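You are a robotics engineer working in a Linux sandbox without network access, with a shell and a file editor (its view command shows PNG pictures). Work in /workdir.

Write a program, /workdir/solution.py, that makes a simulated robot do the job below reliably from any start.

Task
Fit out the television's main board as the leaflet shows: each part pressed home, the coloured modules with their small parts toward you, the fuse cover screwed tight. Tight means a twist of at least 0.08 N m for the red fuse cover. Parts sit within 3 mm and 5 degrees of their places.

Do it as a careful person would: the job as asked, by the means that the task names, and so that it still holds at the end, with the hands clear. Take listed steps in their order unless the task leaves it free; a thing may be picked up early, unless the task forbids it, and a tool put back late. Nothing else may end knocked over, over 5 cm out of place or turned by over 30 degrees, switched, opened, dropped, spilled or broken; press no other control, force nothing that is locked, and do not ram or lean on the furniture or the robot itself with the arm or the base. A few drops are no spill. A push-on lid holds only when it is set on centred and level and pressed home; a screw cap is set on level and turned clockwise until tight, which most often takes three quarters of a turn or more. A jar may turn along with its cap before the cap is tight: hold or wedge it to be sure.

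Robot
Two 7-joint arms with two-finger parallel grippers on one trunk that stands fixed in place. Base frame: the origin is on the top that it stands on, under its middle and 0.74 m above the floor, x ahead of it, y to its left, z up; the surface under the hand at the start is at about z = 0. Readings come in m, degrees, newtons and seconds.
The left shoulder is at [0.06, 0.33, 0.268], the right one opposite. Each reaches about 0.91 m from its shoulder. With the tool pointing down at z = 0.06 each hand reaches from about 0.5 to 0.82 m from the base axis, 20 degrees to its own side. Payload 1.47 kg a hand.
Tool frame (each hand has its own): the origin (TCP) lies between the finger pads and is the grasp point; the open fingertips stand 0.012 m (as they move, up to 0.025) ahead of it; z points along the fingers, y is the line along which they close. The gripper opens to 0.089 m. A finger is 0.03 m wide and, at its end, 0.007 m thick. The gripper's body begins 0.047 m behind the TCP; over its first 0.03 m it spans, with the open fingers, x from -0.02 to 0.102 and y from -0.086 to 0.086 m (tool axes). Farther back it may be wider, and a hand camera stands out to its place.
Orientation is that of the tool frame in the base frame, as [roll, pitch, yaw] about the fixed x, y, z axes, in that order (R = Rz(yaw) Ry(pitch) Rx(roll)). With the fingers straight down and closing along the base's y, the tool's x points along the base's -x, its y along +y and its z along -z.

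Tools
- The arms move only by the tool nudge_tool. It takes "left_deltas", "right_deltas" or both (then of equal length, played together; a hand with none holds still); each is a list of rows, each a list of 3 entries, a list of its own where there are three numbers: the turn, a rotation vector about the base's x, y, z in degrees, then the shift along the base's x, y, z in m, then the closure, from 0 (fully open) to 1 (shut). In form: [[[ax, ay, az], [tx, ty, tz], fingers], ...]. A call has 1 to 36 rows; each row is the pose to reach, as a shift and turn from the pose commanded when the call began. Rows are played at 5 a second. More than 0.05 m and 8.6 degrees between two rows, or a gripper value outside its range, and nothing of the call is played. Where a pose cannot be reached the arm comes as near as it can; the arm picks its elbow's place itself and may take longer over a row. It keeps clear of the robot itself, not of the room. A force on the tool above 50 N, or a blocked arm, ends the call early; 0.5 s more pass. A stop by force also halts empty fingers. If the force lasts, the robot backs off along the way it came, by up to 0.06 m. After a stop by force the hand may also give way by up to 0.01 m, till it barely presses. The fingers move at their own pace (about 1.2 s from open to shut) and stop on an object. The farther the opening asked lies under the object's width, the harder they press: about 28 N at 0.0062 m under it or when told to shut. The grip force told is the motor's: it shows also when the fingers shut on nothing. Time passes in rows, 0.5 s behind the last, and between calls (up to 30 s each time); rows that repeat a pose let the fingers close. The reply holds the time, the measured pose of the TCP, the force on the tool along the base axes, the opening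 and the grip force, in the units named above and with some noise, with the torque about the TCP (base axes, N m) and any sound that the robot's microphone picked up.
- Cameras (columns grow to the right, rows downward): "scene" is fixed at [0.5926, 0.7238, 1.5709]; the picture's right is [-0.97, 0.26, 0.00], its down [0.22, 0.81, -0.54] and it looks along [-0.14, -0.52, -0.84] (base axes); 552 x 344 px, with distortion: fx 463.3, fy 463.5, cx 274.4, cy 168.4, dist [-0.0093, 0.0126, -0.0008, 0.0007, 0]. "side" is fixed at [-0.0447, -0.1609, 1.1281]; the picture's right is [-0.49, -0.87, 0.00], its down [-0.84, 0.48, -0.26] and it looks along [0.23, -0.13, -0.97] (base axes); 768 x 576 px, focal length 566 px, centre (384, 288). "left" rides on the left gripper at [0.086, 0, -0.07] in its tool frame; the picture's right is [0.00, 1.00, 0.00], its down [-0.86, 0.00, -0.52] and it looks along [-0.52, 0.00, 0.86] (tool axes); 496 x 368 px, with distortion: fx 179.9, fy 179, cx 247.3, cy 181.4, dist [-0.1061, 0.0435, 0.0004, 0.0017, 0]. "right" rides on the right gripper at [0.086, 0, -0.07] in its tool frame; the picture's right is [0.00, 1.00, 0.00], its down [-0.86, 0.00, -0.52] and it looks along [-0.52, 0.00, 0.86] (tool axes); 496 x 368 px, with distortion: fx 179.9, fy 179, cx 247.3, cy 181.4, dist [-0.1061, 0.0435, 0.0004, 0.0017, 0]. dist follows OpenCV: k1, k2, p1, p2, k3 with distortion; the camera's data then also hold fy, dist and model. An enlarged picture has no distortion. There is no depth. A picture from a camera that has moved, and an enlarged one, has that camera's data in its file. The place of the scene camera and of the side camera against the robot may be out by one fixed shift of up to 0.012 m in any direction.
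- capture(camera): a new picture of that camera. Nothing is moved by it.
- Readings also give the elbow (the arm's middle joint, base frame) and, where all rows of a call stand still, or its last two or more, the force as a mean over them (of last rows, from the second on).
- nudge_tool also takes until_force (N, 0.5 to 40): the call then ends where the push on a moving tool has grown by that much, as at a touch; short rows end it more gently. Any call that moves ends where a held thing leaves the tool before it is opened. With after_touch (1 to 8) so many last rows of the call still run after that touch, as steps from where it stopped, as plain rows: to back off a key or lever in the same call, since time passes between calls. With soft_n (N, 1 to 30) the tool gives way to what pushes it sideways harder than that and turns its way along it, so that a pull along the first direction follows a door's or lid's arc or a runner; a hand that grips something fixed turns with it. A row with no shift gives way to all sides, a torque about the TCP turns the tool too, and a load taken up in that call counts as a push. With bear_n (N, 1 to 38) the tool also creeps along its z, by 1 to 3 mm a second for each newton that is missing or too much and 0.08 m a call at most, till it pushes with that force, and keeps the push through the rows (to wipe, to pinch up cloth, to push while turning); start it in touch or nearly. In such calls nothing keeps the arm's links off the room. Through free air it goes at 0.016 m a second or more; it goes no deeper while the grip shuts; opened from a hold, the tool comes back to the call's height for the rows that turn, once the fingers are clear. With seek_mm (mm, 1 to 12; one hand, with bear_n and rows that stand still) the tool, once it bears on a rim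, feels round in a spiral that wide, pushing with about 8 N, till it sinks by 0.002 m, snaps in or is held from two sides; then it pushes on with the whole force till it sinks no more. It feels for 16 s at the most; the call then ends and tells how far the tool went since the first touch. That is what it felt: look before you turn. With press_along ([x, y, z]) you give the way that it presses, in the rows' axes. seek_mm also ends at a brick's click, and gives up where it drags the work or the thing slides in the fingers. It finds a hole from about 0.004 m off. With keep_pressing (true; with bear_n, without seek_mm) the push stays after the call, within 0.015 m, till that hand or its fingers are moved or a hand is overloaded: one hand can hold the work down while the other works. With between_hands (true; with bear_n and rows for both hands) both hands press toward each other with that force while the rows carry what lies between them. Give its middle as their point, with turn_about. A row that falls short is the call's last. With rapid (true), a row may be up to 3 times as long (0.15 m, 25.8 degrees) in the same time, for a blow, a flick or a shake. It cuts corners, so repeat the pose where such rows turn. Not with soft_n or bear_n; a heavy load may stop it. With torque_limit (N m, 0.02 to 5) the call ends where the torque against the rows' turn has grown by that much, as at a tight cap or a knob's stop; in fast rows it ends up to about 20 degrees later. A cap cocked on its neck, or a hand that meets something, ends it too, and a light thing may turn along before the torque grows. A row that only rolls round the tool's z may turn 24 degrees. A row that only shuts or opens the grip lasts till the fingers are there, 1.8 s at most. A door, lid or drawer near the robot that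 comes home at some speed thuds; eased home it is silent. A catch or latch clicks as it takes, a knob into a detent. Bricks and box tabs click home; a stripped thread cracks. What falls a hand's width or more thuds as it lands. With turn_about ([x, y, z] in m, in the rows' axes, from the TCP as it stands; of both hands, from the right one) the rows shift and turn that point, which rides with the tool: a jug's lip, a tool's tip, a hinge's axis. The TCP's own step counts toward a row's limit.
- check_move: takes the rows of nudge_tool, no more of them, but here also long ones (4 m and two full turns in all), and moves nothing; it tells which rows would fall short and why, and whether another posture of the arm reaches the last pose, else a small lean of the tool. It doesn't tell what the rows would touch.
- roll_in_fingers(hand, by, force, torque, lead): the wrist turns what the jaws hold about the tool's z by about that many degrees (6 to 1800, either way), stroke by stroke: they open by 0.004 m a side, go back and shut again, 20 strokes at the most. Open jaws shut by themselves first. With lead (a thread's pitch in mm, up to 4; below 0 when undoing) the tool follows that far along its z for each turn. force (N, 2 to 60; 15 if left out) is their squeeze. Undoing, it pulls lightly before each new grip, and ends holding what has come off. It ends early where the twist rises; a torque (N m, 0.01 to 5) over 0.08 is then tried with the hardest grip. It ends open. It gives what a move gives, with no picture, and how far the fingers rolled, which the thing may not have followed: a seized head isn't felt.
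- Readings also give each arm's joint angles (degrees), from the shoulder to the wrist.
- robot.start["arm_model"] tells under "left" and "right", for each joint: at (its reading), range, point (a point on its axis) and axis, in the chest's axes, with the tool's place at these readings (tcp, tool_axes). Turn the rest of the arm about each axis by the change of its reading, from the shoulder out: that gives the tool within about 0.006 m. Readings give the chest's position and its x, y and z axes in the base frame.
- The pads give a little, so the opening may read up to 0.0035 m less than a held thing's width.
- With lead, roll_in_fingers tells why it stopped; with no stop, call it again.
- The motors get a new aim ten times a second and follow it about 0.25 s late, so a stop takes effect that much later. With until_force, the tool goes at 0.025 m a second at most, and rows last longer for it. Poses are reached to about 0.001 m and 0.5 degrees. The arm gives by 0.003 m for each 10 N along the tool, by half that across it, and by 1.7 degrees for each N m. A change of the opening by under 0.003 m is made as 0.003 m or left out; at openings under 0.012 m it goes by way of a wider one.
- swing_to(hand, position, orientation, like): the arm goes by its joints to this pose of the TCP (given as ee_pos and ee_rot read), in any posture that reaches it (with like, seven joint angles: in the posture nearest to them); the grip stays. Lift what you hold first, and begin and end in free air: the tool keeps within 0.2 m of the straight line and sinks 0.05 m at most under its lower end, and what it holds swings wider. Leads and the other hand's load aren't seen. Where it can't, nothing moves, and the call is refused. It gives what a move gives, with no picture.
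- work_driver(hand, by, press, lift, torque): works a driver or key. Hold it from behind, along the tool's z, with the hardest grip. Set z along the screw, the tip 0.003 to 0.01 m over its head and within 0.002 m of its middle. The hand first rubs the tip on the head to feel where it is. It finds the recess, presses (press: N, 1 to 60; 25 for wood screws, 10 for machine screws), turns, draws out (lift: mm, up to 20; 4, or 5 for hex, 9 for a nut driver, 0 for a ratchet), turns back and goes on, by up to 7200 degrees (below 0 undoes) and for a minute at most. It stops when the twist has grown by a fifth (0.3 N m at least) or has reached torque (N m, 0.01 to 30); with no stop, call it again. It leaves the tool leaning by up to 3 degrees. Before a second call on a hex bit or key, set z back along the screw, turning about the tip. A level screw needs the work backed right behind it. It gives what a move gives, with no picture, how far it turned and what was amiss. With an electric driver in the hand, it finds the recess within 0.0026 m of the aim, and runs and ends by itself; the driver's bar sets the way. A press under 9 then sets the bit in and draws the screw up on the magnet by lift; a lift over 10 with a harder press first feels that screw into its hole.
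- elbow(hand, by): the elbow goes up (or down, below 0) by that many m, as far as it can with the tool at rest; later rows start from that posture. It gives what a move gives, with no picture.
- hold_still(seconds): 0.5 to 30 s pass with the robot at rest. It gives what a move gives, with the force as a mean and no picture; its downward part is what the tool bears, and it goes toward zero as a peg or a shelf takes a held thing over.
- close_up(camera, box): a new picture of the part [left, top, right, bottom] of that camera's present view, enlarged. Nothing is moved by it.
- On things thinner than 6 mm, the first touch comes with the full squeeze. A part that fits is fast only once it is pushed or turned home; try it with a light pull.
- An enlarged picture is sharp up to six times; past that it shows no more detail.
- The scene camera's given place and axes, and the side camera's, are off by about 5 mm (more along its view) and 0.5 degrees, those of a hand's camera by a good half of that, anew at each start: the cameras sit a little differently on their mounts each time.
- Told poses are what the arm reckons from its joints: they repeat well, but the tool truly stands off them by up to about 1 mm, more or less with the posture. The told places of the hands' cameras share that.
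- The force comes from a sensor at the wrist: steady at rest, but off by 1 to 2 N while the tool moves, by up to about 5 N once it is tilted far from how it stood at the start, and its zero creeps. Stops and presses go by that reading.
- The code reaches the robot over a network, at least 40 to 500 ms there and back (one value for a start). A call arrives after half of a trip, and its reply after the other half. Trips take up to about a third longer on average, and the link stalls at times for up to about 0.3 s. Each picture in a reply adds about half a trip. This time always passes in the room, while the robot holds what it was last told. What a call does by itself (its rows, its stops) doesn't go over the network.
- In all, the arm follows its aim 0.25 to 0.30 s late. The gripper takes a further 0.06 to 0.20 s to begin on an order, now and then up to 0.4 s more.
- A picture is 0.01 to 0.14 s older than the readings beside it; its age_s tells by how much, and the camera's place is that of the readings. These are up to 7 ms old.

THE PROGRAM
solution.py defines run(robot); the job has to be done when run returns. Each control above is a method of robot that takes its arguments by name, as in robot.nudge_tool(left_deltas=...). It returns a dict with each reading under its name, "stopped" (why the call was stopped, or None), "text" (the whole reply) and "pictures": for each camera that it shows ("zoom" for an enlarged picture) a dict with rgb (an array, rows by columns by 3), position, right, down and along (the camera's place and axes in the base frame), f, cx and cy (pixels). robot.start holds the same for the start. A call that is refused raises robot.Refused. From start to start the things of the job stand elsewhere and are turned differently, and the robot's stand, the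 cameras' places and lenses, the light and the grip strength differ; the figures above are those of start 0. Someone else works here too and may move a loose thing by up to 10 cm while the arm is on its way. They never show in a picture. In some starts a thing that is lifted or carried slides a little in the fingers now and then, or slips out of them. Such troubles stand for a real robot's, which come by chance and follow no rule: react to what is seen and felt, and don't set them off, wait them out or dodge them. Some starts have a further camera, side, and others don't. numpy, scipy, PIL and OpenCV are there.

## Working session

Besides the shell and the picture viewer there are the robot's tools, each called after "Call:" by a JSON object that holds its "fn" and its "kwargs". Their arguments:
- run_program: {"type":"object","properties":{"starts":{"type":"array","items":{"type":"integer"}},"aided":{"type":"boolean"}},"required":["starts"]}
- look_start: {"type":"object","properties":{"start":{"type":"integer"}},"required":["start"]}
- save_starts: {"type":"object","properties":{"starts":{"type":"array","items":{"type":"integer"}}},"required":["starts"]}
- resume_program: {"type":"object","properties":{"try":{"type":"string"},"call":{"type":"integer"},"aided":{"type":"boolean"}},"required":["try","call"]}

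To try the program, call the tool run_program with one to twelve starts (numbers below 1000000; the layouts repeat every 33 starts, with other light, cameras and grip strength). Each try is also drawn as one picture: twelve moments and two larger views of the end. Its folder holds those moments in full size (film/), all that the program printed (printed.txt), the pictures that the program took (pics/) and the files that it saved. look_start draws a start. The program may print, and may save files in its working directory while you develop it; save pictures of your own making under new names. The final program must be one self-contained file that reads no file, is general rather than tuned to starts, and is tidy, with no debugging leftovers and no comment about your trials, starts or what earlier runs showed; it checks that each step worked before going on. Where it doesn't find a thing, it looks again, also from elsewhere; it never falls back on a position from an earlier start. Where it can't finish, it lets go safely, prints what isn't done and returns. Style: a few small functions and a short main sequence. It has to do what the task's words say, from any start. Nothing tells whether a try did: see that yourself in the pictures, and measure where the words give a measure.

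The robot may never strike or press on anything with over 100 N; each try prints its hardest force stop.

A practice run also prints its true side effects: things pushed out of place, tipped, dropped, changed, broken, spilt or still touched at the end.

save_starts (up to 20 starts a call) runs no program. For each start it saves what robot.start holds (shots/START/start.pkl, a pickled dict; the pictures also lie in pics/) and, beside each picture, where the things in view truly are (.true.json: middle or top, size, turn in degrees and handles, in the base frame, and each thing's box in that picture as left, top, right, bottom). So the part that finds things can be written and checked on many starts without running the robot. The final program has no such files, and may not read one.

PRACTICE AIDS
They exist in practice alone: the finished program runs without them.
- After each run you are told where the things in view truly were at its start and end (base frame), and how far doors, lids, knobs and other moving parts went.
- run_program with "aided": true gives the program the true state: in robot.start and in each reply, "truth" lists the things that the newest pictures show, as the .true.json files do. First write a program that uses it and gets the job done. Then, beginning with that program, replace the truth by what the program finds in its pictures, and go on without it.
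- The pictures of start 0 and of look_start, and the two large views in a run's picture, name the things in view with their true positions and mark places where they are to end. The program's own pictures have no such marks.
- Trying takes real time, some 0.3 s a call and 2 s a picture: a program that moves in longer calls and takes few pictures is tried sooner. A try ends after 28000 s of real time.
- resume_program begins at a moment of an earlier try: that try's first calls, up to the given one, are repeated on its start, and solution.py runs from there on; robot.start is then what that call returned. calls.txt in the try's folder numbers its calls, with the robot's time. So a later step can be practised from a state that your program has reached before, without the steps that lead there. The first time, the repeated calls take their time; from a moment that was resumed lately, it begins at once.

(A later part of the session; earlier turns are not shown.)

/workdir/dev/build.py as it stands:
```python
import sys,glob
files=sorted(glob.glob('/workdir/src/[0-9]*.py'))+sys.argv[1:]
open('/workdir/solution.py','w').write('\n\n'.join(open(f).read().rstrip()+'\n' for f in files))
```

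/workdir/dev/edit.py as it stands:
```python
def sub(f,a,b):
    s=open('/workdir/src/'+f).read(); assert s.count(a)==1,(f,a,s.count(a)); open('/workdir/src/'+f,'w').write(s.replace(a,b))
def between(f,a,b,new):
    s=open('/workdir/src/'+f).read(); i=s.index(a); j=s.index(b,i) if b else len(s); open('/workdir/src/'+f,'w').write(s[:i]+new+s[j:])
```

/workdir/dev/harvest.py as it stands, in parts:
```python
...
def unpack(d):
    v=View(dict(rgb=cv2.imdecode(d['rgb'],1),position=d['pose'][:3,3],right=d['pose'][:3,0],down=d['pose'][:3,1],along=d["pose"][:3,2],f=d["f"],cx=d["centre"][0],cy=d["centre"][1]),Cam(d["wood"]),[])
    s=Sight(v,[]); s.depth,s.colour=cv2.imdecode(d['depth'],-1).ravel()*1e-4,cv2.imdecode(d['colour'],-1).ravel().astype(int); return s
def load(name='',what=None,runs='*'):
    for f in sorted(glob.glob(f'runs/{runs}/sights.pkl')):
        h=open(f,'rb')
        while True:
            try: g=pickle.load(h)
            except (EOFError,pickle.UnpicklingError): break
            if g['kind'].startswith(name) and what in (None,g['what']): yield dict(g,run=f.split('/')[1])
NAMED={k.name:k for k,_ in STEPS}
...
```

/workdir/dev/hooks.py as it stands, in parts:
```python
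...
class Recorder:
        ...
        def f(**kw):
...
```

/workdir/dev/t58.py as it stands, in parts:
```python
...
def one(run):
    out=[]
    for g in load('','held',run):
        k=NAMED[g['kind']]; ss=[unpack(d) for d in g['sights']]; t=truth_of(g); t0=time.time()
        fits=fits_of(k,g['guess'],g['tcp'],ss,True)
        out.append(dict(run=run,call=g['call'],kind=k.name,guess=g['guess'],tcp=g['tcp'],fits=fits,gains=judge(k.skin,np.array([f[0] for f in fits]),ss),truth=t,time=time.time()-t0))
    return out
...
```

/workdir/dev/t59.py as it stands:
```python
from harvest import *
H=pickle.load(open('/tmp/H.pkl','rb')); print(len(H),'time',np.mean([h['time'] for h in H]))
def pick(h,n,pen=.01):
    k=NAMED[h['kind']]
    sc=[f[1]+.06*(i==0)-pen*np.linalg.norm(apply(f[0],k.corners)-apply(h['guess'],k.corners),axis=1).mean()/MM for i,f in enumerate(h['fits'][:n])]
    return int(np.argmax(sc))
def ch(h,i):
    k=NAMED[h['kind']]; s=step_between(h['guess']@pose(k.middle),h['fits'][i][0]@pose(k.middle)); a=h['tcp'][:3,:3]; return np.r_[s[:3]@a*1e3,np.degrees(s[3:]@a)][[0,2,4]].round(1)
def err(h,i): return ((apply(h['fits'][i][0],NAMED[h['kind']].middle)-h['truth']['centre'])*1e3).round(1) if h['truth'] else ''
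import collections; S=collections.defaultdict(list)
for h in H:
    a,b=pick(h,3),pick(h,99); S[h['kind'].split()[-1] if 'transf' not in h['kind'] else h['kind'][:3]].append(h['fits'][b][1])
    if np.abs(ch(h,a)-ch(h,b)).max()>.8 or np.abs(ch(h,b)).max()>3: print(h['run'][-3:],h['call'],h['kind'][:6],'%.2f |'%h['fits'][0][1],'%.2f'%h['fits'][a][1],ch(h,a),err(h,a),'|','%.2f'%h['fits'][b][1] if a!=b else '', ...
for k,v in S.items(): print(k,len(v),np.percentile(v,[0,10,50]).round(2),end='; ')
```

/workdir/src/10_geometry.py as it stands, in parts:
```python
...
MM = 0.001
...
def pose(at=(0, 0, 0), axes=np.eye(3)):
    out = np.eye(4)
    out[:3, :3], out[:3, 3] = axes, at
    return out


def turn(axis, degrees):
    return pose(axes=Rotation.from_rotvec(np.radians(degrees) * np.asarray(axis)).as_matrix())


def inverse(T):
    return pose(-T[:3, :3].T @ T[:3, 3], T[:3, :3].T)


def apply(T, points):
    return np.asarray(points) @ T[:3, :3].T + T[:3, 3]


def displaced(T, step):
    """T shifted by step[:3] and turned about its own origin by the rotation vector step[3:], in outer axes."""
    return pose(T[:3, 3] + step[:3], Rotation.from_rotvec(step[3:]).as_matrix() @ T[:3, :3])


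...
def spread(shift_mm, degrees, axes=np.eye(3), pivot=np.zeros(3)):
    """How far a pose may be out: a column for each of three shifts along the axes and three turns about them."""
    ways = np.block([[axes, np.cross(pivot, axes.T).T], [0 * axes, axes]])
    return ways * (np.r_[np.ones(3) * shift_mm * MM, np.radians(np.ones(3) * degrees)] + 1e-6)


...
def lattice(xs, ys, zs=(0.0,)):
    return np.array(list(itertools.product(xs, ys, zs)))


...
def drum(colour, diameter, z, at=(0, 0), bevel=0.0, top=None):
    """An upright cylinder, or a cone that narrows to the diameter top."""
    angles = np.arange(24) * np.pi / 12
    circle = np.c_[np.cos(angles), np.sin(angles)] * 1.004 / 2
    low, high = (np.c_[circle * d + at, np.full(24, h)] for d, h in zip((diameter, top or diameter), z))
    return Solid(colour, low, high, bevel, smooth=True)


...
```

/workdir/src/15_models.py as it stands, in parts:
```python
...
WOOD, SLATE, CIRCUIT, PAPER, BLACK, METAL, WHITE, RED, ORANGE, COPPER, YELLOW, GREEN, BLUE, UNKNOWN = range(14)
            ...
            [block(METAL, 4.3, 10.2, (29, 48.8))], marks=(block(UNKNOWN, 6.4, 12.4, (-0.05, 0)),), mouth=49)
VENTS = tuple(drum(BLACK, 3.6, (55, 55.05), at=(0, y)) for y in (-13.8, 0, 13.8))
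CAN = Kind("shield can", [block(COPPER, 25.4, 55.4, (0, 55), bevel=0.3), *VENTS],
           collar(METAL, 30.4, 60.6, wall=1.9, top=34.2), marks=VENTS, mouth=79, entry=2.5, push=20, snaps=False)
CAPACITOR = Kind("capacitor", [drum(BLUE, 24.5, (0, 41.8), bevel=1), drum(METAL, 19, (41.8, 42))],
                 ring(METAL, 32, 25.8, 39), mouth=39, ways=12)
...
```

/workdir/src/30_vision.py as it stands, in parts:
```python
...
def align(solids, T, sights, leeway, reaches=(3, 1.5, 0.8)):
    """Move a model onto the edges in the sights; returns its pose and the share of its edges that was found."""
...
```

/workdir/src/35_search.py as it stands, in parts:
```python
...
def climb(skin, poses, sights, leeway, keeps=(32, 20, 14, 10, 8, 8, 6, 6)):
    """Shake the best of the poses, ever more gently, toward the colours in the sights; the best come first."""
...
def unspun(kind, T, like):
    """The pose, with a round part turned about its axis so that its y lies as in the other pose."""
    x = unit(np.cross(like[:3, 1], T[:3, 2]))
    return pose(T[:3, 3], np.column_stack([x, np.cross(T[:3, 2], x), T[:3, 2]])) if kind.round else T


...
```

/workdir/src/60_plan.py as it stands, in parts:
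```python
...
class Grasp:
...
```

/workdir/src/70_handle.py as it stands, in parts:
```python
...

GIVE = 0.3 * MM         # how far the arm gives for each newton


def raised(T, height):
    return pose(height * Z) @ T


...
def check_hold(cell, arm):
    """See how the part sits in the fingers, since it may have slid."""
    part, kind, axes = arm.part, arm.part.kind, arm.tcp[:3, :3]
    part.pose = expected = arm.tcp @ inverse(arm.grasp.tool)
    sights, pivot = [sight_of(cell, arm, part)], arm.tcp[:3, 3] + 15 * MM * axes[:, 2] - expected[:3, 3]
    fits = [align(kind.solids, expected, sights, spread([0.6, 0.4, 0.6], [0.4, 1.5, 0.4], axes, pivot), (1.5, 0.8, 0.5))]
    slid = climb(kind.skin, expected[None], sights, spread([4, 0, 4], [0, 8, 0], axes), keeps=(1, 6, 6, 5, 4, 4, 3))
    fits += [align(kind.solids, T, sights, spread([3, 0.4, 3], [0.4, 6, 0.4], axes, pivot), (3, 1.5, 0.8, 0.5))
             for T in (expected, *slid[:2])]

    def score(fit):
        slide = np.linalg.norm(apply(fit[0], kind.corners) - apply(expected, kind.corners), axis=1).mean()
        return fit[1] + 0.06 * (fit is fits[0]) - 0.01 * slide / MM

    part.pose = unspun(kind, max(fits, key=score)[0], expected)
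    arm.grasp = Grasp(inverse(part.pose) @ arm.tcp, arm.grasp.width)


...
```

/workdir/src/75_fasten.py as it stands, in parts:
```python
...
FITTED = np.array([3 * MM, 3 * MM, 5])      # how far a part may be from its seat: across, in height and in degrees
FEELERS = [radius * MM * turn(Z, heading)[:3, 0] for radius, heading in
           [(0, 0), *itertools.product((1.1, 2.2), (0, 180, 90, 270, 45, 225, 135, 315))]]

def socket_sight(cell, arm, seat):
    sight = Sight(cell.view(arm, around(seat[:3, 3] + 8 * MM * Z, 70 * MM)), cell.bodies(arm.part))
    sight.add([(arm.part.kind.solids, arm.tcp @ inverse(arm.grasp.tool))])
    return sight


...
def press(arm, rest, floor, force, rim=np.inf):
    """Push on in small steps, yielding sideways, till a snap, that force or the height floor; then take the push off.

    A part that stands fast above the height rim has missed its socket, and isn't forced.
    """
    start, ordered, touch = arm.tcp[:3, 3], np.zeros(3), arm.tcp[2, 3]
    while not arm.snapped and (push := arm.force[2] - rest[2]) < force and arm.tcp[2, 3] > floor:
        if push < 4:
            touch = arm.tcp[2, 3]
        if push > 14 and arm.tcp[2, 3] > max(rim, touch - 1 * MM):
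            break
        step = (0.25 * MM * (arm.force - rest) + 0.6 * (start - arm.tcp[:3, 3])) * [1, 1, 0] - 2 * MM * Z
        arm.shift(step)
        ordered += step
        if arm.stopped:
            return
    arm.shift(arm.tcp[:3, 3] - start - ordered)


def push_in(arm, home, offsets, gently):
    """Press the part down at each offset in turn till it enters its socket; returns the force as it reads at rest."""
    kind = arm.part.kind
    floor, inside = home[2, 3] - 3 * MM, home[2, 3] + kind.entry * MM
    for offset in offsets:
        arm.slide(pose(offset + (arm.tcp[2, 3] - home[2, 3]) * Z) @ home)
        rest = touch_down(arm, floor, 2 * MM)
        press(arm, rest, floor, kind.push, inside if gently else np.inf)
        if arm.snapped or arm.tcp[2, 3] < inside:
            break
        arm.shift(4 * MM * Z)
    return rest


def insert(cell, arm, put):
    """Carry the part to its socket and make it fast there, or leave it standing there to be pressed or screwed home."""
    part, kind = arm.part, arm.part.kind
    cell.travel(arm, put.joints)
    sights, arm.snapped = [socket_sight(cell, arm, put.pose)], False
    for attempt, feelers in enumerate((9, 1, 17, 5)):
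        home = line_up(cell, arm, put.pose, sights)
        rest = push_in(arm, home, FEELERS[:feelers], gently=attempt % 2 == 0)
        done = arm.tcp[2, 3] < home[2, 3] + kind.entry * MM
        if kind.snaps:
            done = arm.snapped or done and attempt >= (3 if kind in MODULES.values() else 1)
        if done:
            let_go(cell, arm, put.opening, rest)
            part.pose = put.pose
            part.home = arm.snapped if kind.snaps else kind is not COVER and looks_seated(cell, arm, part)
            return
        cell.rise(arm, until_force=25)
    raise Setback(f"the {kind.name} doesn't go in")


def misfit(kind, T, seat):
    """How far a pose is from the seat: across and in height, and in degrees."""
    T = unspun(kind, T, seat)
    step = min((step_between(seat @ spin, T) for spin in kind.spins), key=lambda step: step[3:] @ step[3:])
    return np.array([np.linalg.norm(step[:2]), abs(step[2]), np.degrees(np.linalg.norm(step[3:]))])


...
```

```bash
cd /workdir/dev && export OMP_NUM_THREADS=1 OPENBLAS_NUM_THREADS=1 && cat > /tmp/e.py <<'E'
from edit import *
sub('15_models','drum(BLACK, 3.6, (55, 55.05), at=(0, y)) for y in (-13.8, 0, 13.8)','drum(BLACK, 3.45, (55, 55.05), at=(0, y)) for y in (-15.1, 0, 15.1)')
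E
cat edit.py; PYTHONPATH=. python3 /tmp/e.py; cd ..; cat dev/harvest.py; python3 dev/build.py dev/hooks.py dev/keep.py; time timeout 550 python3 dev/t58.py '027*' '023*'; python3 dev/t59.py
```

```text
def sub(f,a,b):
    s=open('/workdir/src/'+f).read(); assert s.count(a)==1,(f,a,s.count(a)); open('/workdir/src/'+f,'w').write(s.replace(a,b))
def between(f,a,b,new):
    s=open('/workdir/src/'+f).read(); i=s.index(a); j=s.index(b,i) if b else len(s); open('/workdir/src/'+f,'w').write(s[:i]+new+s[j:])
"""The close sights of recorded runs (runs/*/sights.pkl)."""
from core import *
from rec import *
def one(run):
    exec(open('dev/keep.py').read(),globals()); replay(run,patch=lambda G:keep_sights(G,f'runs/{run}/sights.pkl')); print(run,flush=True)
def unpack(d):
    v=View(dict(rgb=cv2.imdecode(d['rgb'],1),position=d['pose'][:3,3],right=d['pose'][:3,0],down=d['pose'][:3,1],along=d["pose"][:3,2],f=d["f"],cx=d["centre"][0],cy=d["centre"][1]),Cam(d["wood"]),[])
    s=Sight(v,[]); s.depth,s.colour=cv2.imdecode(d['depth'],-1).ravel()*1e-4,cv2.imdecode(d['colour'],-1).ravel().astype(int); return s
def load(name='',what=None,runs='*'):
    for f in sorted(glob.glob(f'runs/{runs}/sights.pkl')):
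        h=open(f,'rb')
        while True:
            try: g=pickle.load(h)
            except (EOFError,pickle.UnpicklingError): break
            if g['kind'].startswith(name) and what in (None,g['what']): yield dict(g,run=f.split('/')[1])
NAMED={k.name:k for k,_ in STEPS}
KEY={'flyback transformer':'flyback','power transformer':'power','fuse':'long fuse','fuse cover':'cover','tuner':'tuner'}
def truth_of(g):
    key=KEY.get(g['kind'],g['kind'].replace(' module',' plug')); mid=apply(g['pose'],NAMED[g['kind']].middle)
    ts=[t for t in g['truth'] or [] if key in t['name'] and np.linalg.norm(np.array(t['centre'])-mid)<.015]
    return ts[0] if ts else None
if __name__=='__main__': one(sys.argv[1])
520 time 0.5714406577440408
430 782 heat s 0.35 | 0.35 [-0.3 -0.4  0.6]  | 0.70 [-0.2 -4.9 -2.2] 
430 891 green  0.30 | 0.50 [0.  3.9 0.1]  | 0.50 [-0.1  4.1  0.1] 
430 936 shield 0.25 | 0.25 [0.  0.5 0.2]  | 0.54 [-0.   4.7 -2.6] 
430 1035 shield 0.32 | 0.54 [-0.6  4.6 -0.8]  | 0.55 [-0.9  3.3 -3.7] 
430 1459 relay 0.27 | 0.36 [-0.2  0.8  1.1]  | 0.44 [ 1.5 -1.5 -6.3] 
430 1492 relay 0.49 | 0.49 [0.2 0.1 0.4]  | 0.56 [ 0.1 -0.  -2.1] 
430 1523 relay 0.45 | 0.52 [ 0.2  0.1 -2.9]  | 0.55 [-1.   1.4  0.7] 
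431 651 heat s 0.53 | 0.74 [-0.3  1.4 -4.2]  | 0.74 [-0.3  1.4 -4.2] 
431 815 heat s 0.30 | 0.45 [-4.5 -2.1  8.8]  | 0.54 [-1.3 -5.1  2.3] 
431 879 heat s 0.36 | 0.65 [-0.9 -4.4 -1.4]  | 0.66 [-0.9 -4.3 -1.4] 
431 1152 shield 0.28 | 0.54 [0.7 5.7 2.3]  | 0.62 [1.4 3.5 0. ] 
431 1540 relay 0.55 | 0.71 [-2.9  7.5 13.9]  | 
432 1214 relay 0.51 | 0.63 [-3.1  2.   0.9]  | 0.64 [-3.1  1.9  0.4] 
433 296 blue m 0.52 | 0.52 [ 0.9  1.1 -0.1]  | 0.59 [-0.1  3.1  0.5] 
433 545 heat s 0.48 | 0.72 [ 0.4  3.1 -0.8]  | 0.72 [ 0.5  3.1 -0.8] 
433 630 heat s 0.29 | 0.29 [ 0.7 -0.6  0.2]  | 0.47 [-1.2  3.9 -2.4] 
433 866 capaci 0.53 | 0.62 [-1.3  1.3 -3.1]  | 0.64 [-0.8  0.6 -7.2] 
433 936 capaci 0.25 | 0.65 [-3.5 -0.4 -0.7]  | 0.65 [-3.4 -0.5 -0.7] 
433 1013 capaci 0.54 | 0.54 [-0.2 -0.5  0. ]  | 0.63 [  0.1  -1.  -10.4] 
433 1149 tuner 0.68 | 0.79 [-3.6  2.9 -1.1]  | 0.81 [-3.6  2.9 -1.1] 
434 801 shield 0.58 | 0.58 [-0.5 -0.1 -0.9]  | 0.65 [-0.7 -1.3 -3.3] 
434 929 capaci 0.64 | 0.72 [-0.3 -1.6  3.1]  | 0.72 [-0.4 -1.5  3.1] 
434 1208 tuner 0.43 | 0.77 [-0.8 -8.4  1.8]  | 0.77 [-0.8 -8.4  1.9] 
435 797 heat s 0.41 | 0.51 [-0.6 -3.1 -1.2]  | 0.72 [ 0.  -4.4 -0.4] 
435 864 white  0.36 | 0.48 [ 1.4 -2.4 -0.7]  | 0.57 [-0.3  0.7  0.6] 
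435 1279 relay 0.46 | 0.73 [1.  1.4 4.7]  | 0.74 [0.9 0.  1.2] 
436 968 capaci 0.24 | 0.46 [-0.3 -3.6 -2.4]  | 0.70 [-0.3 -4.8  0.4] 
436 1207 relay 0.54 | 0.54 [-1.1 -0.3 -1.8]  | 0.69 [-2.3  0.7  1.2] 
436 1283 relay 0.47 | 0.47 [-1.7  0.1 -1.3]  | 0.60 [-1.3  0.6  4.7] 
436 1368 fuse c 0.56 | 0.56 [-0.6  0.9  0.2]  | 0.65 [ 0.5  0.1 -4.6] 
437 570 heat s 0.34 | 0.53 [-2.5 -0.9 -2.9]  | 0.59 [-2.7 -0.5  0.2] 
437 1079 tuner 0.14 | 0.85 [-3.8  0.2 -1. ]  | 
437 1154 relay 0.44 | 0.44 [ 0.1 -0.3  0.6]  | 0.50 [ 0.3 -0.5 -2.7] 
437 1190 relay 0.26 | 0.57 [0.4 4.1 1.3]  | 0.58 [0.3 4.4 2.3] 
330 223 blue m 0.39 | 0.39 [ 0.4 -0.3 -0.8] [ 0.7 -1.7  0.9] | 0.54 [-1.9  5.4  2. ] [ 0.6 -4.  -4.7]
330 523 heat s 0.48 | 0.69 [1.9 1.  3.6] [-0.9 -0.8  0.3] | 0.71 [1.9 0.9 2.1] [-1.  -0.9  0.3]
330 589 white  0.43 | 0.56 [ 0.7  2.  -0.8] [ 1.2 -0.9  2.5] | 0.63 [ 0.   3.5 -0.4] [ 1.2 -0.2  1. ]
330 842 capaci 0.68 | 0.76 [-1.4  2.5 -3.5] [ 0.5 -1.4  1.6] | 0.76 [-1.4  2.4 -6.3] [ 0.5 -1.4  1.7]
330 1110 relay 0.37 | 0.60 [-2.3  4.2  1.7] [ 2.   2.1 -0.5] | 0.60 [-2.3  4.4  2.6] [ 2.   2.3 -0.6]
330 1140 relay 0.58 | 0.58 [-1.3  0.6 -1.3] [ 0.2 -0.5  0.9] | 0.69 [-2.   1.2  1.1] [ 0.2 -1.4  0.5]
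330 1266 relay 0.45 | 0.45 [0.2 0.7 0.2] [-0.4 -2.5 -4.7] | 0.59 [-0.6 -3.4  4.1] [-0.4 -2.3 -0.5]
330 1483 fuse c 0.52 | 0.52 [-0.8  0.6  0.8]  | 0.62 [-0.1  0.1 -3.5] 
330 1497 fuse c 0.17 | 0.17 [ 0.2 -0.1  0.5]  | 0.58 [-0.4  9.3  1.3] 
331 285 yellow 0.42 | 0.56 [-1.   3.9 -0.3] [ 0.2 -1.1  0.6] | 
331 323 red mo 0.32 | 0.53 [0.6 3.9 0.5] [ 0.7 -1.5  0.2] | 0.61 [-3.5  7.1 -3.1] [ 0.6  2.6 -3.1]
331 675 green  0.43 | 0.43 [ 0.  -0.4 -0.7] [ 0.6 -0.5 -0.3] | 0.54 [-2.5  1.5 -3.2] [ 0.6  2.  -2.2]
331 1330 fuse c 0.58 | 0.58 [0.1 0.1 0.2]  | 0.67 [ 1.5 -1.3 -2.4] 
334 818 capaci 0.53 | 0.53 [0.6 0.5 0.2] [-0.5  0.2 -0.3] | 0.60 [0.3 0.7 2.8] [-0.6  0.4 -0.5]
334 940 tuner 0.52 | 0.76 [-3.7  1.2 -0.2] [ 0.1  1.6 -1.7] | 0.77 [-3.7  1.2 -0.2] [ 0.1  1.6 -1.8]
334 967 tuner 0.51 | 0.65 [ 2.5 -2.5 -1. ] [0.7 0.8 1.6] | 0.63 [ 1.2 -0.1  1.4] [ 0.5 -0.4 -0.8]
334 1007 relay 0.48 | 0.48 [ 0.  -0.1  0.4] [ 1.4  0.2 -2.2] | 0.67 [-1.1  0.6 -2.9] [ 2.   0.2 -3.4]
334 1073 relay 0.47 | 0.47 [-0.1  0.2  0.4] [ 0.7 -0.1  0.4] | 0.57 [-0.5  1.1  3.9] [ 0.6 -0.2 -0.6]
339 1127 capaci 0.24 | 0.65 [-3.6  0.3 -1.2] [-0.5 -0.5 -3.2] | 
339 1465 relay 0.51 | 0.63 [-2.8  2.   4.2] [-1.2 -1.6 -1.3] | 0.63 [-2.7  2.   4.3] [-1.2 -1.6 -1.2]
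339 1761 fuse 0.09 | 0.49 [-1.3 -0.6 -1.3] [-4.  -1.5 -4.5] | 0.63 [ 1.2 -5.1  3.9] [-0.5 -1.6 -0.8]
339 1767 fuse 0.51 | 0.66 [ 2.2 -4.8  4.7] [ 0.1 -3.2 -0.7] | 
342 498 heat s 0.49 | 0.49 [-0.6  0.5 -1. ] [-2.1 -0.4 -1. ] | 0.55 [-0.2  0.6  1. ] [-1.8 -0.4 -0.7]
342 1257 power  0.27 | 0.46 [ 1.3 -0.4 11.8] [ 1.8  1.  -0.5] | 0.58 [-2.1 -0.4 -0.8] [-1.1  1.   1.2]
352 305 red mo 0.38 | 0.38 [ 0.3 -0.3 -0.1] [-0.6  0.8  1.5] | 0.49 [-2.   4.3  1.7] [-0.7 -1.5 -3.1]
356 900 relay 0.17 | 0.27 [ 0.6  2.8 -1.5] [-0.9 -2.2 -0.4] | 0.29 [ 0.1  3.4 -1.6] [-1.3 -2.5 -1. ]
356 1025 relay 0.56 | 0.56 [-0.5  0.1  0.7] [ 0.  -0.5  1.9] | 0.71 [ 0.6 -1.2  3.6] [ 1.2 -0.7  3.2]
360 747 capaci 0.50 | 0.66 [-1.8  6.5 13.4] [-3.6  2.  -4.2] | 0.64 [-0.6 -1.7  0.5] [ 2.2 -0.9  0.9]
360 1014 relay 0.53 | 0.53 [1.1 0.  1.8] [-0.1 -1.2  1.6] | 0.59 [ 0.5  0.8 -0.8] [-0.6 -1.1  0.8]
360 1107 relay 0.47 | 0.59 [-1.4  3.1  1.6] [ 0.3 -0.5  0.4] | 0.60 [-1.4  3.1  1.2] [ 0.4 -0.5  0.5]
360 1243 fuse c 0.57 | 0.57 [-0.7  0.1  0.8]  | 0.65 [ 0.1 -0.4 -3.1] 
module 80 [0.38 0.43 0.52]; fly 39 [0.15 0.56 0.69]; sink 88 [0.22 0.49 0.57]; can 36 [0.46 0.5  0.57]; capacitor 79 [0.53 0.62 0.67]; tuner 41 [0.57 0.62 0.7 ]; relay 87 [0.18 0.5  0.6 ]; fuse 17 [0.48 0.51 0.59]; cover 21 [0.58 0.63 0.67]; pow 32 [0.51 0.56 0.6 ]; Traceback (most recent call last):
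  File "/tmp/e.py", line 2, in <module>
    sub('15_models','drum(BLACK, 3.6, (55, 55.05), at=(0, y)) for y in (-13.8, 0, 13.8)','drum(BLACK, 3.45, (55, 55.05), at=(0, y)) for y in (-15.1, 0, 15.1)')
    ~~~^^^^^^^^^^^^^^^^^^^^^^^^^^^^^^^^^^^^^^^^^^^^^^^^^^^^^^^^^^^^^^^^^^^^^^^^^^^^^^^^^^^^^^^^^^^^^^^^^^^^^^^^^^^^^^^^^^^^^^^^^^^^^^^^^^^^^^^^^^^^^^^^^^^^^^^^
  File "/workdir/dev/edit.py", line 2, in sub
    s=open('/workdir/src/'+f).read(); assert s.count(a)==1,(f,a,s.count(a)); open('/workdir/src/'+f,'w').write(s.replace(a,b))
      ~~~~^^^^^^^^^^^^^^^^^^^
FileNotFoundError: [Errno 2] No such file or directory: '/workdir/src/15_models'

real	2m43.050s
user	4m59.298s
sys	0m2.068s
```

```bash
cd /workdir/dev && export OMP_NUM_THREADS=1 OPENBLAS_NUM_THREADS=1 && cat > /tmp/e.py <<'E'
from edit import *
sub('15_models.py','drum(BLACK, 3.6, (55, 55.05), at=(0, y)) for y in (-13.8, 0, 13.8)','drum(BLACK, 3.45, (55, 55.05), at=(0, y)) for y in (-15.1, 0, 15.1)')
E
PYTHONPATH=. python3 /tmp/e.py; cd ..; python3 dev/build.py dev/hooks.py dev/keep.py; sed -i "s/for g in load('','held',run)/for g in load(os.environ.get('K',''),'held',run)/; s/^from harvest import \*/from harvest import *\nimport os/" dev/t58.py; cp /tmp/H.pkl /tmp/Hall.pkl; time K=shield timeout 550 python3 dev/t58.py '027*' '023*' '022*' '021*'; python3 dev/t59.py
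```

```text
36 time 0.6366244157155355
430 936 shield 0.25 | 0.76 [-0.4  6.3  0.5]  | 0.77 [-0.3  6.2  0.5] 
430 1035 shield 0.28 | 0.77 [-0.9  4.8 -0.1]  | 0.78 [-0.8  4.7 -0.1] 
431 1152 shield 0.24 | 0.48 [ 2.7 11.6 -1.5]  | 0.79 [1.  4.4 2.1] 
can 36 [0.65 0.73 0.8 ]; 
real	0m14.580s
user	0m24.559s
sys	0m1.299s
```

```bash
cd /workdir && awk '$1>=1480 && $1<=1700' runs/027_start431/log.txt | cut -c1-200 | head -60; cat dev/t55.py; ls runs/027_start431 | head -20
```

```text
1480  2481 looks_seated   True sup 0.86 misfit [0.6 2.5 0.6] 
1480  2481 insert RESULT tuner True
1480  2481 ==== STEP 13 relay
1492  2500 inspect(3s) relay [ 132 -213    9] ->  [ 132.3 -213.1    9.2] z[ 62 -79   2] y[79 62 -2]  (rel:0.49 rel*:0.49)
1492  2500 first_move right stopovers 2 cost 2.5 lean 31/30 w 35.0 open 49/49 tool [-23.8   6.8  17.5] to [ 152.7 -139.5    9. ]
1502  2520 take   sup 0.58 refined [-0.3  0.2  0.8  0.4 -0.1  0.4] opening 34.8
1506  2529 check_hold   sup 0.58 0.44 0.44 0.49 change [-0.6  0.8  0.5 -0.  -0.3  0.1] z[100   0   0] 
1510  2539 touch_down   by [-0.6  0.7 -3.4] force [-0.2 -0.2  0.3] over floor 8.7
1524  2560 inspect(2s) relay [ 170 -138   11] ->  [ 170.  -139.5    9.2] z[100  -1   1] y[  1 100   0]  (rel:0.50 rel*:0.50)
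1524  2560 first_move left stopovers 1 cost 2.1 lean 29/60 w 22.0 open 36/36 tool [-24.1   0.   34.9] to [170.6  40.5   0. ]
1534  2579 take   sup 0.62 refined [ 1.6 -0.2  0.5 -0.1 -0.4  0.8] opening 21.9
1540  2592 check_hold   sup 0.62 0.55 0.60 0.60 change [-1.4  0.9 -0.8  0.1 -0.8  0. ] z[ -1   1 100] 
1544  2602 touch_down   by [ 0.2 -0.1 -4.4] force [0.  0.1 0.6] over floor 8.2
1557  2620 inspect(2s) relay [171  40  19] ->  [169.4  42.3  17.5] z[ -1  -3 100] y[88 47  2]  (rel:0.42 rel*:0.42)
1557  2620 first_move left stopovers 0 cost 0.8 lean 2/0 w 18.0 open 32/32 tool [-0.  -0.  41.1] to [295.2 115.1  28.6]
1566  2638 take   sup 0.69 refined [ 0.7 -0.7  1.  -1.2 -0.5  1.3] opening 18.1
1571  2649 check_hold   sup 0.69 0.51 0.66 0.57 change [-1.2  1.   0.7  0.3 -1.   0. ] z[  0   2 100] 
1573  2651 line_up   sup 0.58 socket [-0.5  0.3  0. ]
1576  2655 touch_down   by [ 0.9  0.1 -3.6] force [2.1 1.2 0.4] over floor 11.5
1587  2670 press   SNAP 7.6:3 7.2:6 6.8:9 6.4:14 6.1:15 5.0:18 4.7:22 4.1:25 3.6:28 0.3:24 0.3:-1 xy [0.  0.2] left [ 3.7 -0.3 -1.4]
1591  2674 looks_seated   True sup 0.58 misfit [1.2 2.8 1.1] 
1591  2674 insert RESULT relay True
1591  2674 ==== STEP 14 relay
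1605  2697 inspect(2s) relay [ 667 -209    9] ->  [ 666.8 -208.4   10. ] z[70 72  2] y[-72  70   0]  (rel:0.45 rel*:0.45)
1605  2697 first_move right stopovers 2 cost 1.1 lean 16/15 w 22.0 open 36/36 tool [-24.5   0.   14.4] to [ 645.2 -249.3    9. ]
1613  2713 take   sup 0.61 refined [-0.5 -0.3  0.2  0.3  0.  -0.2] opening 21.9
1617  2723 check_hold   sup 0.61 0.57 0.57 0.57 change [ 0.3 -0.4 -0.  -0.   0.9 -0.2] z[-87  50  -2] 
1621  2734 touch_down   by [ 0.3  0.  -4.6] force [-0.1 -0.2  0.6] over floor 7.7
1634  2753 inspect relay [ 630 -240   10] ->  [ 630.3 -240.3    9.7] z[-86  51  -1] y[-51 -86  -1]  (rel:0.54)
1634  2753 first_move right stopovers 1 cost 2.9 lean 30/60 w 22.0 open 36/36 tool [-24.1   0.   34.9] to [ 690.  -240.7    0. ]
1645  2774 take   sup 0.63 refined [-0.3  0.5  0.2  0.8  2.   0.6] opening 21.9
1651  2785 check_hold   sup 0.63 0.23 0.60 0.61 change [ 1.   0.7  0.8  0.2 -2.5  0.1] z[  4   2 100] 
1653  2792    . nudge_tool stopped in row 6 (right hand): the held thing left the tool; the commanded  []
1653  2792 SETBACK the relay slipped out of the fingers
1653  2792 FORGET relay [ 691. -240.  128.] carry
1670  2818 inspect(3s) relay [ 717 -224    5] ->  [ 715.1 -225.8    9.5] z[87 50  3] y[-50  87   0]  (rel:0.46 rel*:0.46)
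1670  2818 survey(3s) missing [] fuse [ 288 -325   23]; power  [ 399 -428   19]; fuse c [235 -30  14]; relay [ 715 -226   10]
1680  2837 inspect(2s) relay [ 715 -226   10] ->  [ 715.2 -226.     9.5] z[87 49  1] y[ 49 -87   1]  (rel:0.47 rel*:0.47)
1680  2837 first_move right stopovers 2 cost 1.6 lean 16/15 w 22.0 open 36/36 tool [27.4 -0.  13.7] to [ 647.5 -240.6    9. ]
1688  2852 take   sup 0.66 refined [-0.7 -0.1  0.9  0.5 -0.   0.8] opening 21.9
1692  2862 check_hold   sup 0.66 0.60 0.62 0.62 change [ 0.3 -0.1  1.3  0.   0.   0. ] z[-100    0    0] 
1696  2872 touch_down   by [ 0.2  0.1 -4. ] force [-0.1  0.2  0.3] over floor 8.1
# t55.py run x y lo hi: pictures of a run that show the point best
from core import *
run=sys.argv[1]; p=np.array([float(sys.argv[2]),float(sys.argv[3]),10])*MM; lo,hi=int(sys.argv[4]),int(sys.argv[5]); out=[]
f=open(f'/workdir/runs/{run}/rec.pkl','rb'); n=-1
while True:
    try: name,kw,r=pickle.load(f)
    except EOFError: break
    n+=1
    if lo<=n<=hi and name=='close_up' and not isinstance(r,str):
        z=r['pictures']['zoom']; im=cv2.imdecode(z['rgb'],1); l=np.array([z['right'],z['down'],z['along']])@(p-z['position']); uv=l[:2]/l[2]*z['f']+[z['cx'],z['cy']]
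        if l[2]>0 and (uv>20).all() and (uv<np.array(im.shape[1::-1])-20).all():
            im=im[...,::-1].copy(); cv2.circle(im,tuple(uv.astype(int).tolist()),int(.04/l[2]*z['f']),(255,0,255),1); cv2.putText(im,str(n),(5,20),0,.7,(0,255,0),2); out.append((l[2],im))
out.sort(key=lambda o:o[0]); print(len(out)); K=int(sys.argv[6]) if len(sys.argv)>6 else 2
ims=[cv2.resize(im,None,fx=500/max(im.shape),fy=500/max(im.shape),interpolation=cv2.INTER_AREA) for _,im in out[:K]]; mont(ims,2)
calls.txt
film
film.png
log.txt
pics
printed.txt
rec.pkl
sights.pkl
solution.py
```

```bash
cd /workdir && awk '$1>=1696 && $1<=2300' runs/027_start431/log.txt | cut -c1-170 | head -50; grep -m2 'locate_bench' runs/027_start431/log.txt; python3 dev/t55.py 027_start431 629 -83 1750 9000 4
```

```text
1696  2872 touch_down   by [ 0.2  0.1 -4. ] force [-0.1  0.2  0.3] over floor 8.1
1709  2891 inspect relay [ 630 -240   10] ->  [ 630.6 -239.8   10.1] z[-100    1    0] y[  1 100  -1]  (rel:0.53)
1709  2891 first_move left stopovers 1 cost 3.2 lean 45/45 w 22.0 open 36/36 tool [22.9 -0.  43.9] to [ 550.  -240.4    0. ]
1721  2916 take   sup 0.77 refined [-1.2  0.5  0.3  0.2  1.   0.4] opening 21.9
1723  2924    . swing_to stopped (left hand): the held thing left the tool; the commanded pose is no ['heard: thud']
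1723  2924 SETBACK the relay slipped out of the fingers
1723  2924 FORGET relay [ 629. -239.   11.] carry
1743  2954 inspect relay [295  68  46] -> NOTHING  ()
1763  2981 inspect(2s) relay [378 192  50] -> NOTHING  (rel:0.03 rel*:0.19)
1859  3134 inspect relay [295  68  46] -> NOTHING  ()
1956  3288 inspect relay [295  68  46] -> NOTHING  ()
1967  3304 SETBACK no relay is to be found
1979  3322 inspect fuse [ 289 -325   22] ->  [ 287.5 -324.7   22.9] z[  0   0 100] y[  0 100   0]  (fus:0.49 fus*:0.46)
1995  3343 inspect power tra [ 400 -430   16] ->  [ 399.4 -428.5   18.8] z[-92 -38  -1] y[ 38 -92   0]  (pow:0.78)
2008  3363 inspect fuse cove [229 -30  11] ->  [235.  -29.7  14.1] z[ -2   1 100] y[  4 100  -1]  (fus:0.60)
2016  3374 inspect relay [295  68  46] -> NOTHING  ()
2133  3557 inspect relay [295  68  46] -> NOTHING  ()
2241  3730 inspect relay [295  68  46] -> NOTHING  ()
2253  3748 SETBACK no relay is to be found
2270  3771 inspect fuse [ 289 -325   21] ->  [ 287.6 -324.9   22.6] z[  0   0 100] y[  0 100   0]  (fus:0.63)
2280  3783 inspect(2s) power tra [ 780 -150   18] -> NOTHING  (pow:0.07 pow*:0.05)
2300  3810 inspect fuse cove [245 -36  44] ->  [235.  -29.9  14.4] z[ -1   1 100] y[ -1 100  -1]  (fus:0.62)
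   7    11 locate_bench [357.7  61.5  -0. ] leaflet [214.   1.  -0.]
58
```

View /workdir/dev/m.png

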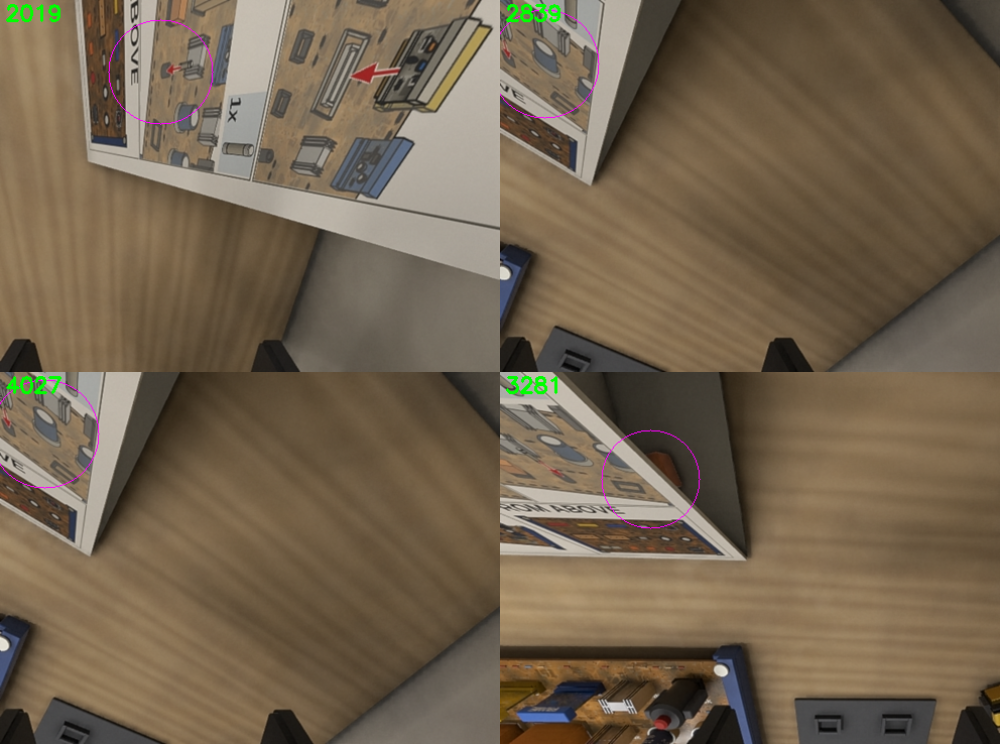

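```bash
cd /workdir/dev && export OMP_NUM_THREADS=1 OPENBLAS_NUM_THREADS=1 && cat > /tmp/e.py <<'E'
from edit import *
sub('15_models.py','marks=VENTS, mouth=79, entry=2.5, push=20, snaps=False)','marks=VENTS,\n           seat=28.2, mouth=79, entry=2.8, push=12, snaps=False)')
sub('70_handle.py','''GIVE = 0.3 * MM         # how far the arm gives for each newton
''','''GIVE = 0.3 * MM         # how far the arm gives for each newton
SLIDES = lattice((0, 4, -4), (0, 5, -5), (0, 7, -7))[1:]        # mm along the tool's x and z, degrees about its y
''')
between('70_handle.py','    fits = [align(kind.solids, expected, sights, spread([0.6','    arm.grasp = Grasp(inverse(part.pose) @ arm.tcp, arm.grasp.width)','''
    def fit(start, odds, leeway=([3, 0.4, 3], [0.4, 6, 0.4]), reaches=(3, 1.5, 0.8, 0.5)):
        T, support = align(kind.solids, start, sights, spread(*leeway, axes, pivot), reaches)
        slide = np.linalg.norm(apply(T, kind.corners) - apply(expected, kind.corners), axis=1).mean()
        return support + odds - 0.01 * slide / MM, T

    coloured = climb(kind.skin, expected[None], sights, spread([4, 0, 4], [0, 8, 0], axes), keeps=(1,) * 7)[0]
    fits = [fit(expected, 0.06, ([0.6, 0.4, 0.6], [0.4, 1.5, 0.4]), (1.5, 0.8, 0.5)), fit(expected, 0), fit(coloured, 0),
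            *(fit(displaced(expected, spread([x, 0, z], [0, tip, 0], axes, pivot).sum(1)), -0.045) for x, z, tip in SLIDES)]
    part.pose = unspun(kind, max(fits, key=lambda fit: fit[0])[1], expected)
''')
between('75_fasten.py','FEELERS = [','\n\ndef socket_sight','''# Where to feel for a socket, along the fingers' faces and across them; a part's place is surer across them.
FEELERS = np.array(sorted(lattice(range(-3, 4), range(-2, 3)), key=lambda at: np.hypot(at[0], 2.1 * at[1]))) * 1.1 * MM
''')
sub('75_fasten.py','if push > 14 and arm.tcp','if push > max(6, 0.37 * force) and arm.tcp')
sub('75_fasten.py','''    for offset in offsets:
''','''    for offset in offsets @ [np.cross(home[:3, 1], Z), home[:3, 1] * [1, 1, 0], Z]:
''')
sub('75_fasten.py','enumerate((9, 1, 17, 5))','enumerate((11, 1, 23, 5))')
sub('75_fasten.py','gently=attempt % 2 == 0)','gently=attempt % 2 == 0 or not kind.snaps)')
E
PYTHONPATH=. python3 /tmp/e.py; cd ..; python3 dev/build.py dev/hooks.py dev/keep.py; cat > dev/t60.py <<'E'
# seated looks: local fit against a wider one
from harvest import *
for name in sys.argv[1].split(','):
  for a in sys.argv[2:]:
    for g in load(name,'seat',a):
        k=NAMED[g['kind']]; ss=[unpack(d) for d in g['sights']]; seat=g['pose'].copy()
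        if k is CAN: seat=raised(seat,-.0008)
        T,s=align(k.solids,seat,ss,spread([1,1,2],2),(2.5,1.2,.8))
        fits=[align(k.solids,seat@pose(h*MM*Z)@turn(ax,d),ss,spread([1,1,2],2),(2.5,1.2,.8)) for h,ax,d in [(0,X,0),(3,X,6),(3,X,-6),(3,Y,10),(3,Y,-10),(5,X,0)]]
        b=max(fits,key=lambda f:f[1])
        print(g['run'][-3:],g['call'],k.name[:6],g['ok'],'%.2f'%s,(misfit(k,T,seat)*[1e3,1e3,1]).round(1),'| %.2f'%b[1],(misfit(k,b[0],seat)*[1e3,1e3,1]).round(1))
E
python3 dev/t60.py shield '027*' '023*'
```

```text
430 1052 shield True 0.46 [0.9 2.9 3.9] | 0.80 [1.  2.4 5.2]
430 1093 shield True 0.86 [0.5 0.1 0.5] | 0.86 [0.5 0.1 0.5]
431 1047 shield True 0.78 [0.6 0.1 0.6] | 0.78 [0.6 0.1 0.6]
431 1168 shield True 0.43 [0.9 2.5 1.6] | 0.77 [2.5 2.7 5.1]
432 815 shield True 0.83 [0.3 0.  0.2] | 0.83 [0.3 0.  0.2]
432 868 shield True 0.85 [0.8 0.4 0.3] | 0.85 [0.8 0.4 0.3]
433 801 shield True 0.81 [0.4 0.6 0.1] | 0.81 [0.4 0.6 0.1]
433 840 shield True 0.82 [0.3 0.4 0.2] | 0.82 [0.3 0.4 0.2]
434 818 shield True 0.84 [0.6 0.5 0.2] | 0.84 [0.6 0.5 0.2]
434 898 shield True 0.85 [0.1 0.5 0.3] | 0.86 [0.1 0.5 0.4]
435 977 shield True 0.89 [0.8 0.  0.6] | 0.89 [0.8 0.  0.6]
435 1022 shield True 0.86 [0.2 0.2 0.3] | 0.86 [0.2 0.2 0.3]
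436 841 shield True 0.78 [1.  0.3 0.2] | 0.78 [1.  0.3 0.2]
436 885 shield True 0.85 [0.4 0.4 0.4] | 0.85 [0.4 0.4 0.4]
437 827 shield True 0.80 [0.6 0.5 0.3] | 0.80 [0.6 0.5 0.3]
437 868 shield True 0.84 [0.8 0.  0.2] | 0.84 [0.7 0.2 0.2]
330 690 shield True 0.84 [0.4 0.  0.2] | 0.84 [0.4 0.  0.2]
330 731 shield True 0.74 [0.5 0.4 0.4] | 0.74 [0.5 0.4 0.4]
331 732 shield True 0.76 [0.2 0.1 0.2] | 0.76 [0.2 0.1 0.2]
331 770 shield True 0.81 [0.6 0.6 0.7] | 0.81 [0.6 0.6 0.7]
334 667 shield True 0.82 [1.4 0.3 0.4] | 0.82 [1.4 0.3 0.4]
334 702 shield True 0.76 [0.2 0.6 0.1] | 0.76 [0.2 0.6 0.1]
339 1034 shield True 0.81 [1.8 0.3 0.6] | 0.81 [1.8 0.3 0.6]
339 1075 shield True 0.85 [1.2 1.4 0.5] | 0.85 [1.2 1.4 0.5]
342 756 shield True 0.82 [0.5 0.1 0.1] | 0.82 [0.5 0.1 0.1]
342 793 shield True 0.75 [0.8 1.1 0.3] | 0.75 [0.8 1.1 0.3]
352 725 shield True 0.88 [0.3 0.  0.2] | 0.88 [0.3 0.  0.2]
352 761 shield True 0.76 [1.4 0.3 0.4] | 0.76 [1.4 0.3 0.4]
356 621 shield True 0.82 [0.3 0.4 0.1] | 0.82 [0.3 0.4 0.1]
356 660 shield True 0.81 [0.7 0.1 0.3] | 0.81 [0.7 0.1 0.3]
360 669 shield True 0.73 [1.4 0.5 0.4] | 0.73 [1.4 0.5 0.4]
360 724 shield True 0.80 [0.3 0.3 0.4] | 0.80 [0.3 0.3 0.4]
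```

```bash
cd /workdir && export OMP_NUM_THREADS=1 OPENBLAS_NUM_THREADS=1 && python3 dev/t60.py fuse '027*' '023*' '026*' | cut -c1-90
```

```text
430 1652 fuse True 0.74 [0.5 0.7 0.1] | 0.74 [0.5 0.7 0.1]
430 1741 fuse c True 0.64 [0.3 0.5 0.9] | 0.68 [0.8 2.5 3.6]
432 1380 fuse True 0.69 [0.4 0.8 0.1] | 0.73 [0.5 4.  4.2]
432 1463 fuse c True 0.69 [0.4 0.4 0.2] | 0.79 [0.6 2.5 4.3]
433 1547 fuse True 0.73 [0.7 1.1 0.6] | 0.75 [0.7 3.8 1.3]
433 1617 fuse c True 0.62 [0.6 0.6 0.9] | 0.69 [1.  1.7 3.1]
434 1463 fuse True 0.70 [0.6 0.5 0.1] | 0.75 [1.  3.7 4.3]
434 1517 fuse c True 0.68 [0.4 0.8 0.2] | 0.71 [0.9 3.5 5.8]
435 1458 fuse True 0.77 [0.4 0.7 0.3] | 0.83 [0.5 3.9 4.4]
435 1518 fuse c True 0.64 [0.  0.5 0.3] | 0.71 [0.8 2.7 4.8]
436 1344 fuse True 0.69 [0.5 0.8 0.5] | 0.71 [0.8 4.1 4.1]
436 1400 fuse c True 0.66 [0.4 0.1 0.5] | 0.76 [0.6 2.4 3.3]
437 1366 fuse True 0.68 [0.4 0.6 0.6] | 0.73 [0.7 4.1 4.8]
437 1453 fuse c True 0.72 [0.5 0.6 1.8] | 0.77 [0.5 2.  3. ]
330 1438 fuse True 0.64 [0.7 0.3 1.2] | 0.67 [1.3 3.9 4.6]
331 1270 fuse True 0.66 [0.4 0.9 0.3] | 0.69 [0.8 4.5 4.5]
331 1378 fuse c True 0.69 [1.4 0.8 0.2] | 0.72 [1.  2.  3.3]
334 1213 fuse True 0.65 [0.7 1.4 0.5] | 0.66 [0.3 4.1 1.2]
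334 1256 fuse c True 0.69 [1.1 1.3 0.2] | 0.71 [0.6 2.1 3.7]
342 1201 fuse True 0.63 [0.2 1.  0.6] | 0.70 [0.7 4.8 4.8]
342 1233 fuse c True 0.68 [0.  0.2 1. ] | 0.73 [0.5 1.7 3.5]
352 1267 fuse True 0.69 [0.2 0.4 0.2] | 0.74 [0.6 4.1 4.9]
352 1299 fuse c True 0.60 [0.4 0.3 0.4] | 0.70 [0.4 2.2 3.1]
356 1138 fuse True 0.71 [0.6 0.9 0.5] | 0.71 [0.6 0.9 0.5]
356 1170 fuse c True 0.65 [0.6 0.4 0.2] | 0.75 [0.5 2.3 4. ]
360 1186 fuse True 0.67 [0.4 0.3 0.1] | 0.68 [0.6 3.6 4.2]
360 1256 fuse c True 0.64 [0.2 0.7 2.2] | 0.67 [0.3 1.5 2.9]
405 1743 fuse True 0.70 [0.5 1.  0.2] | 0.77 [0.8 4.3 4. ]
409 1058 fuse True 0.66 [0.4 1.  0.5] | 0.66 [0.4 1.  0.5]
412 1739 fuse True 0.66 [0.4 0.7 0.3] | 0.66 [0.8 4.  8.7]
427 1889 fuse True 0.63 [0.2 0.2 0.6] | 0.63 [0.2 0.2 0.6]
```

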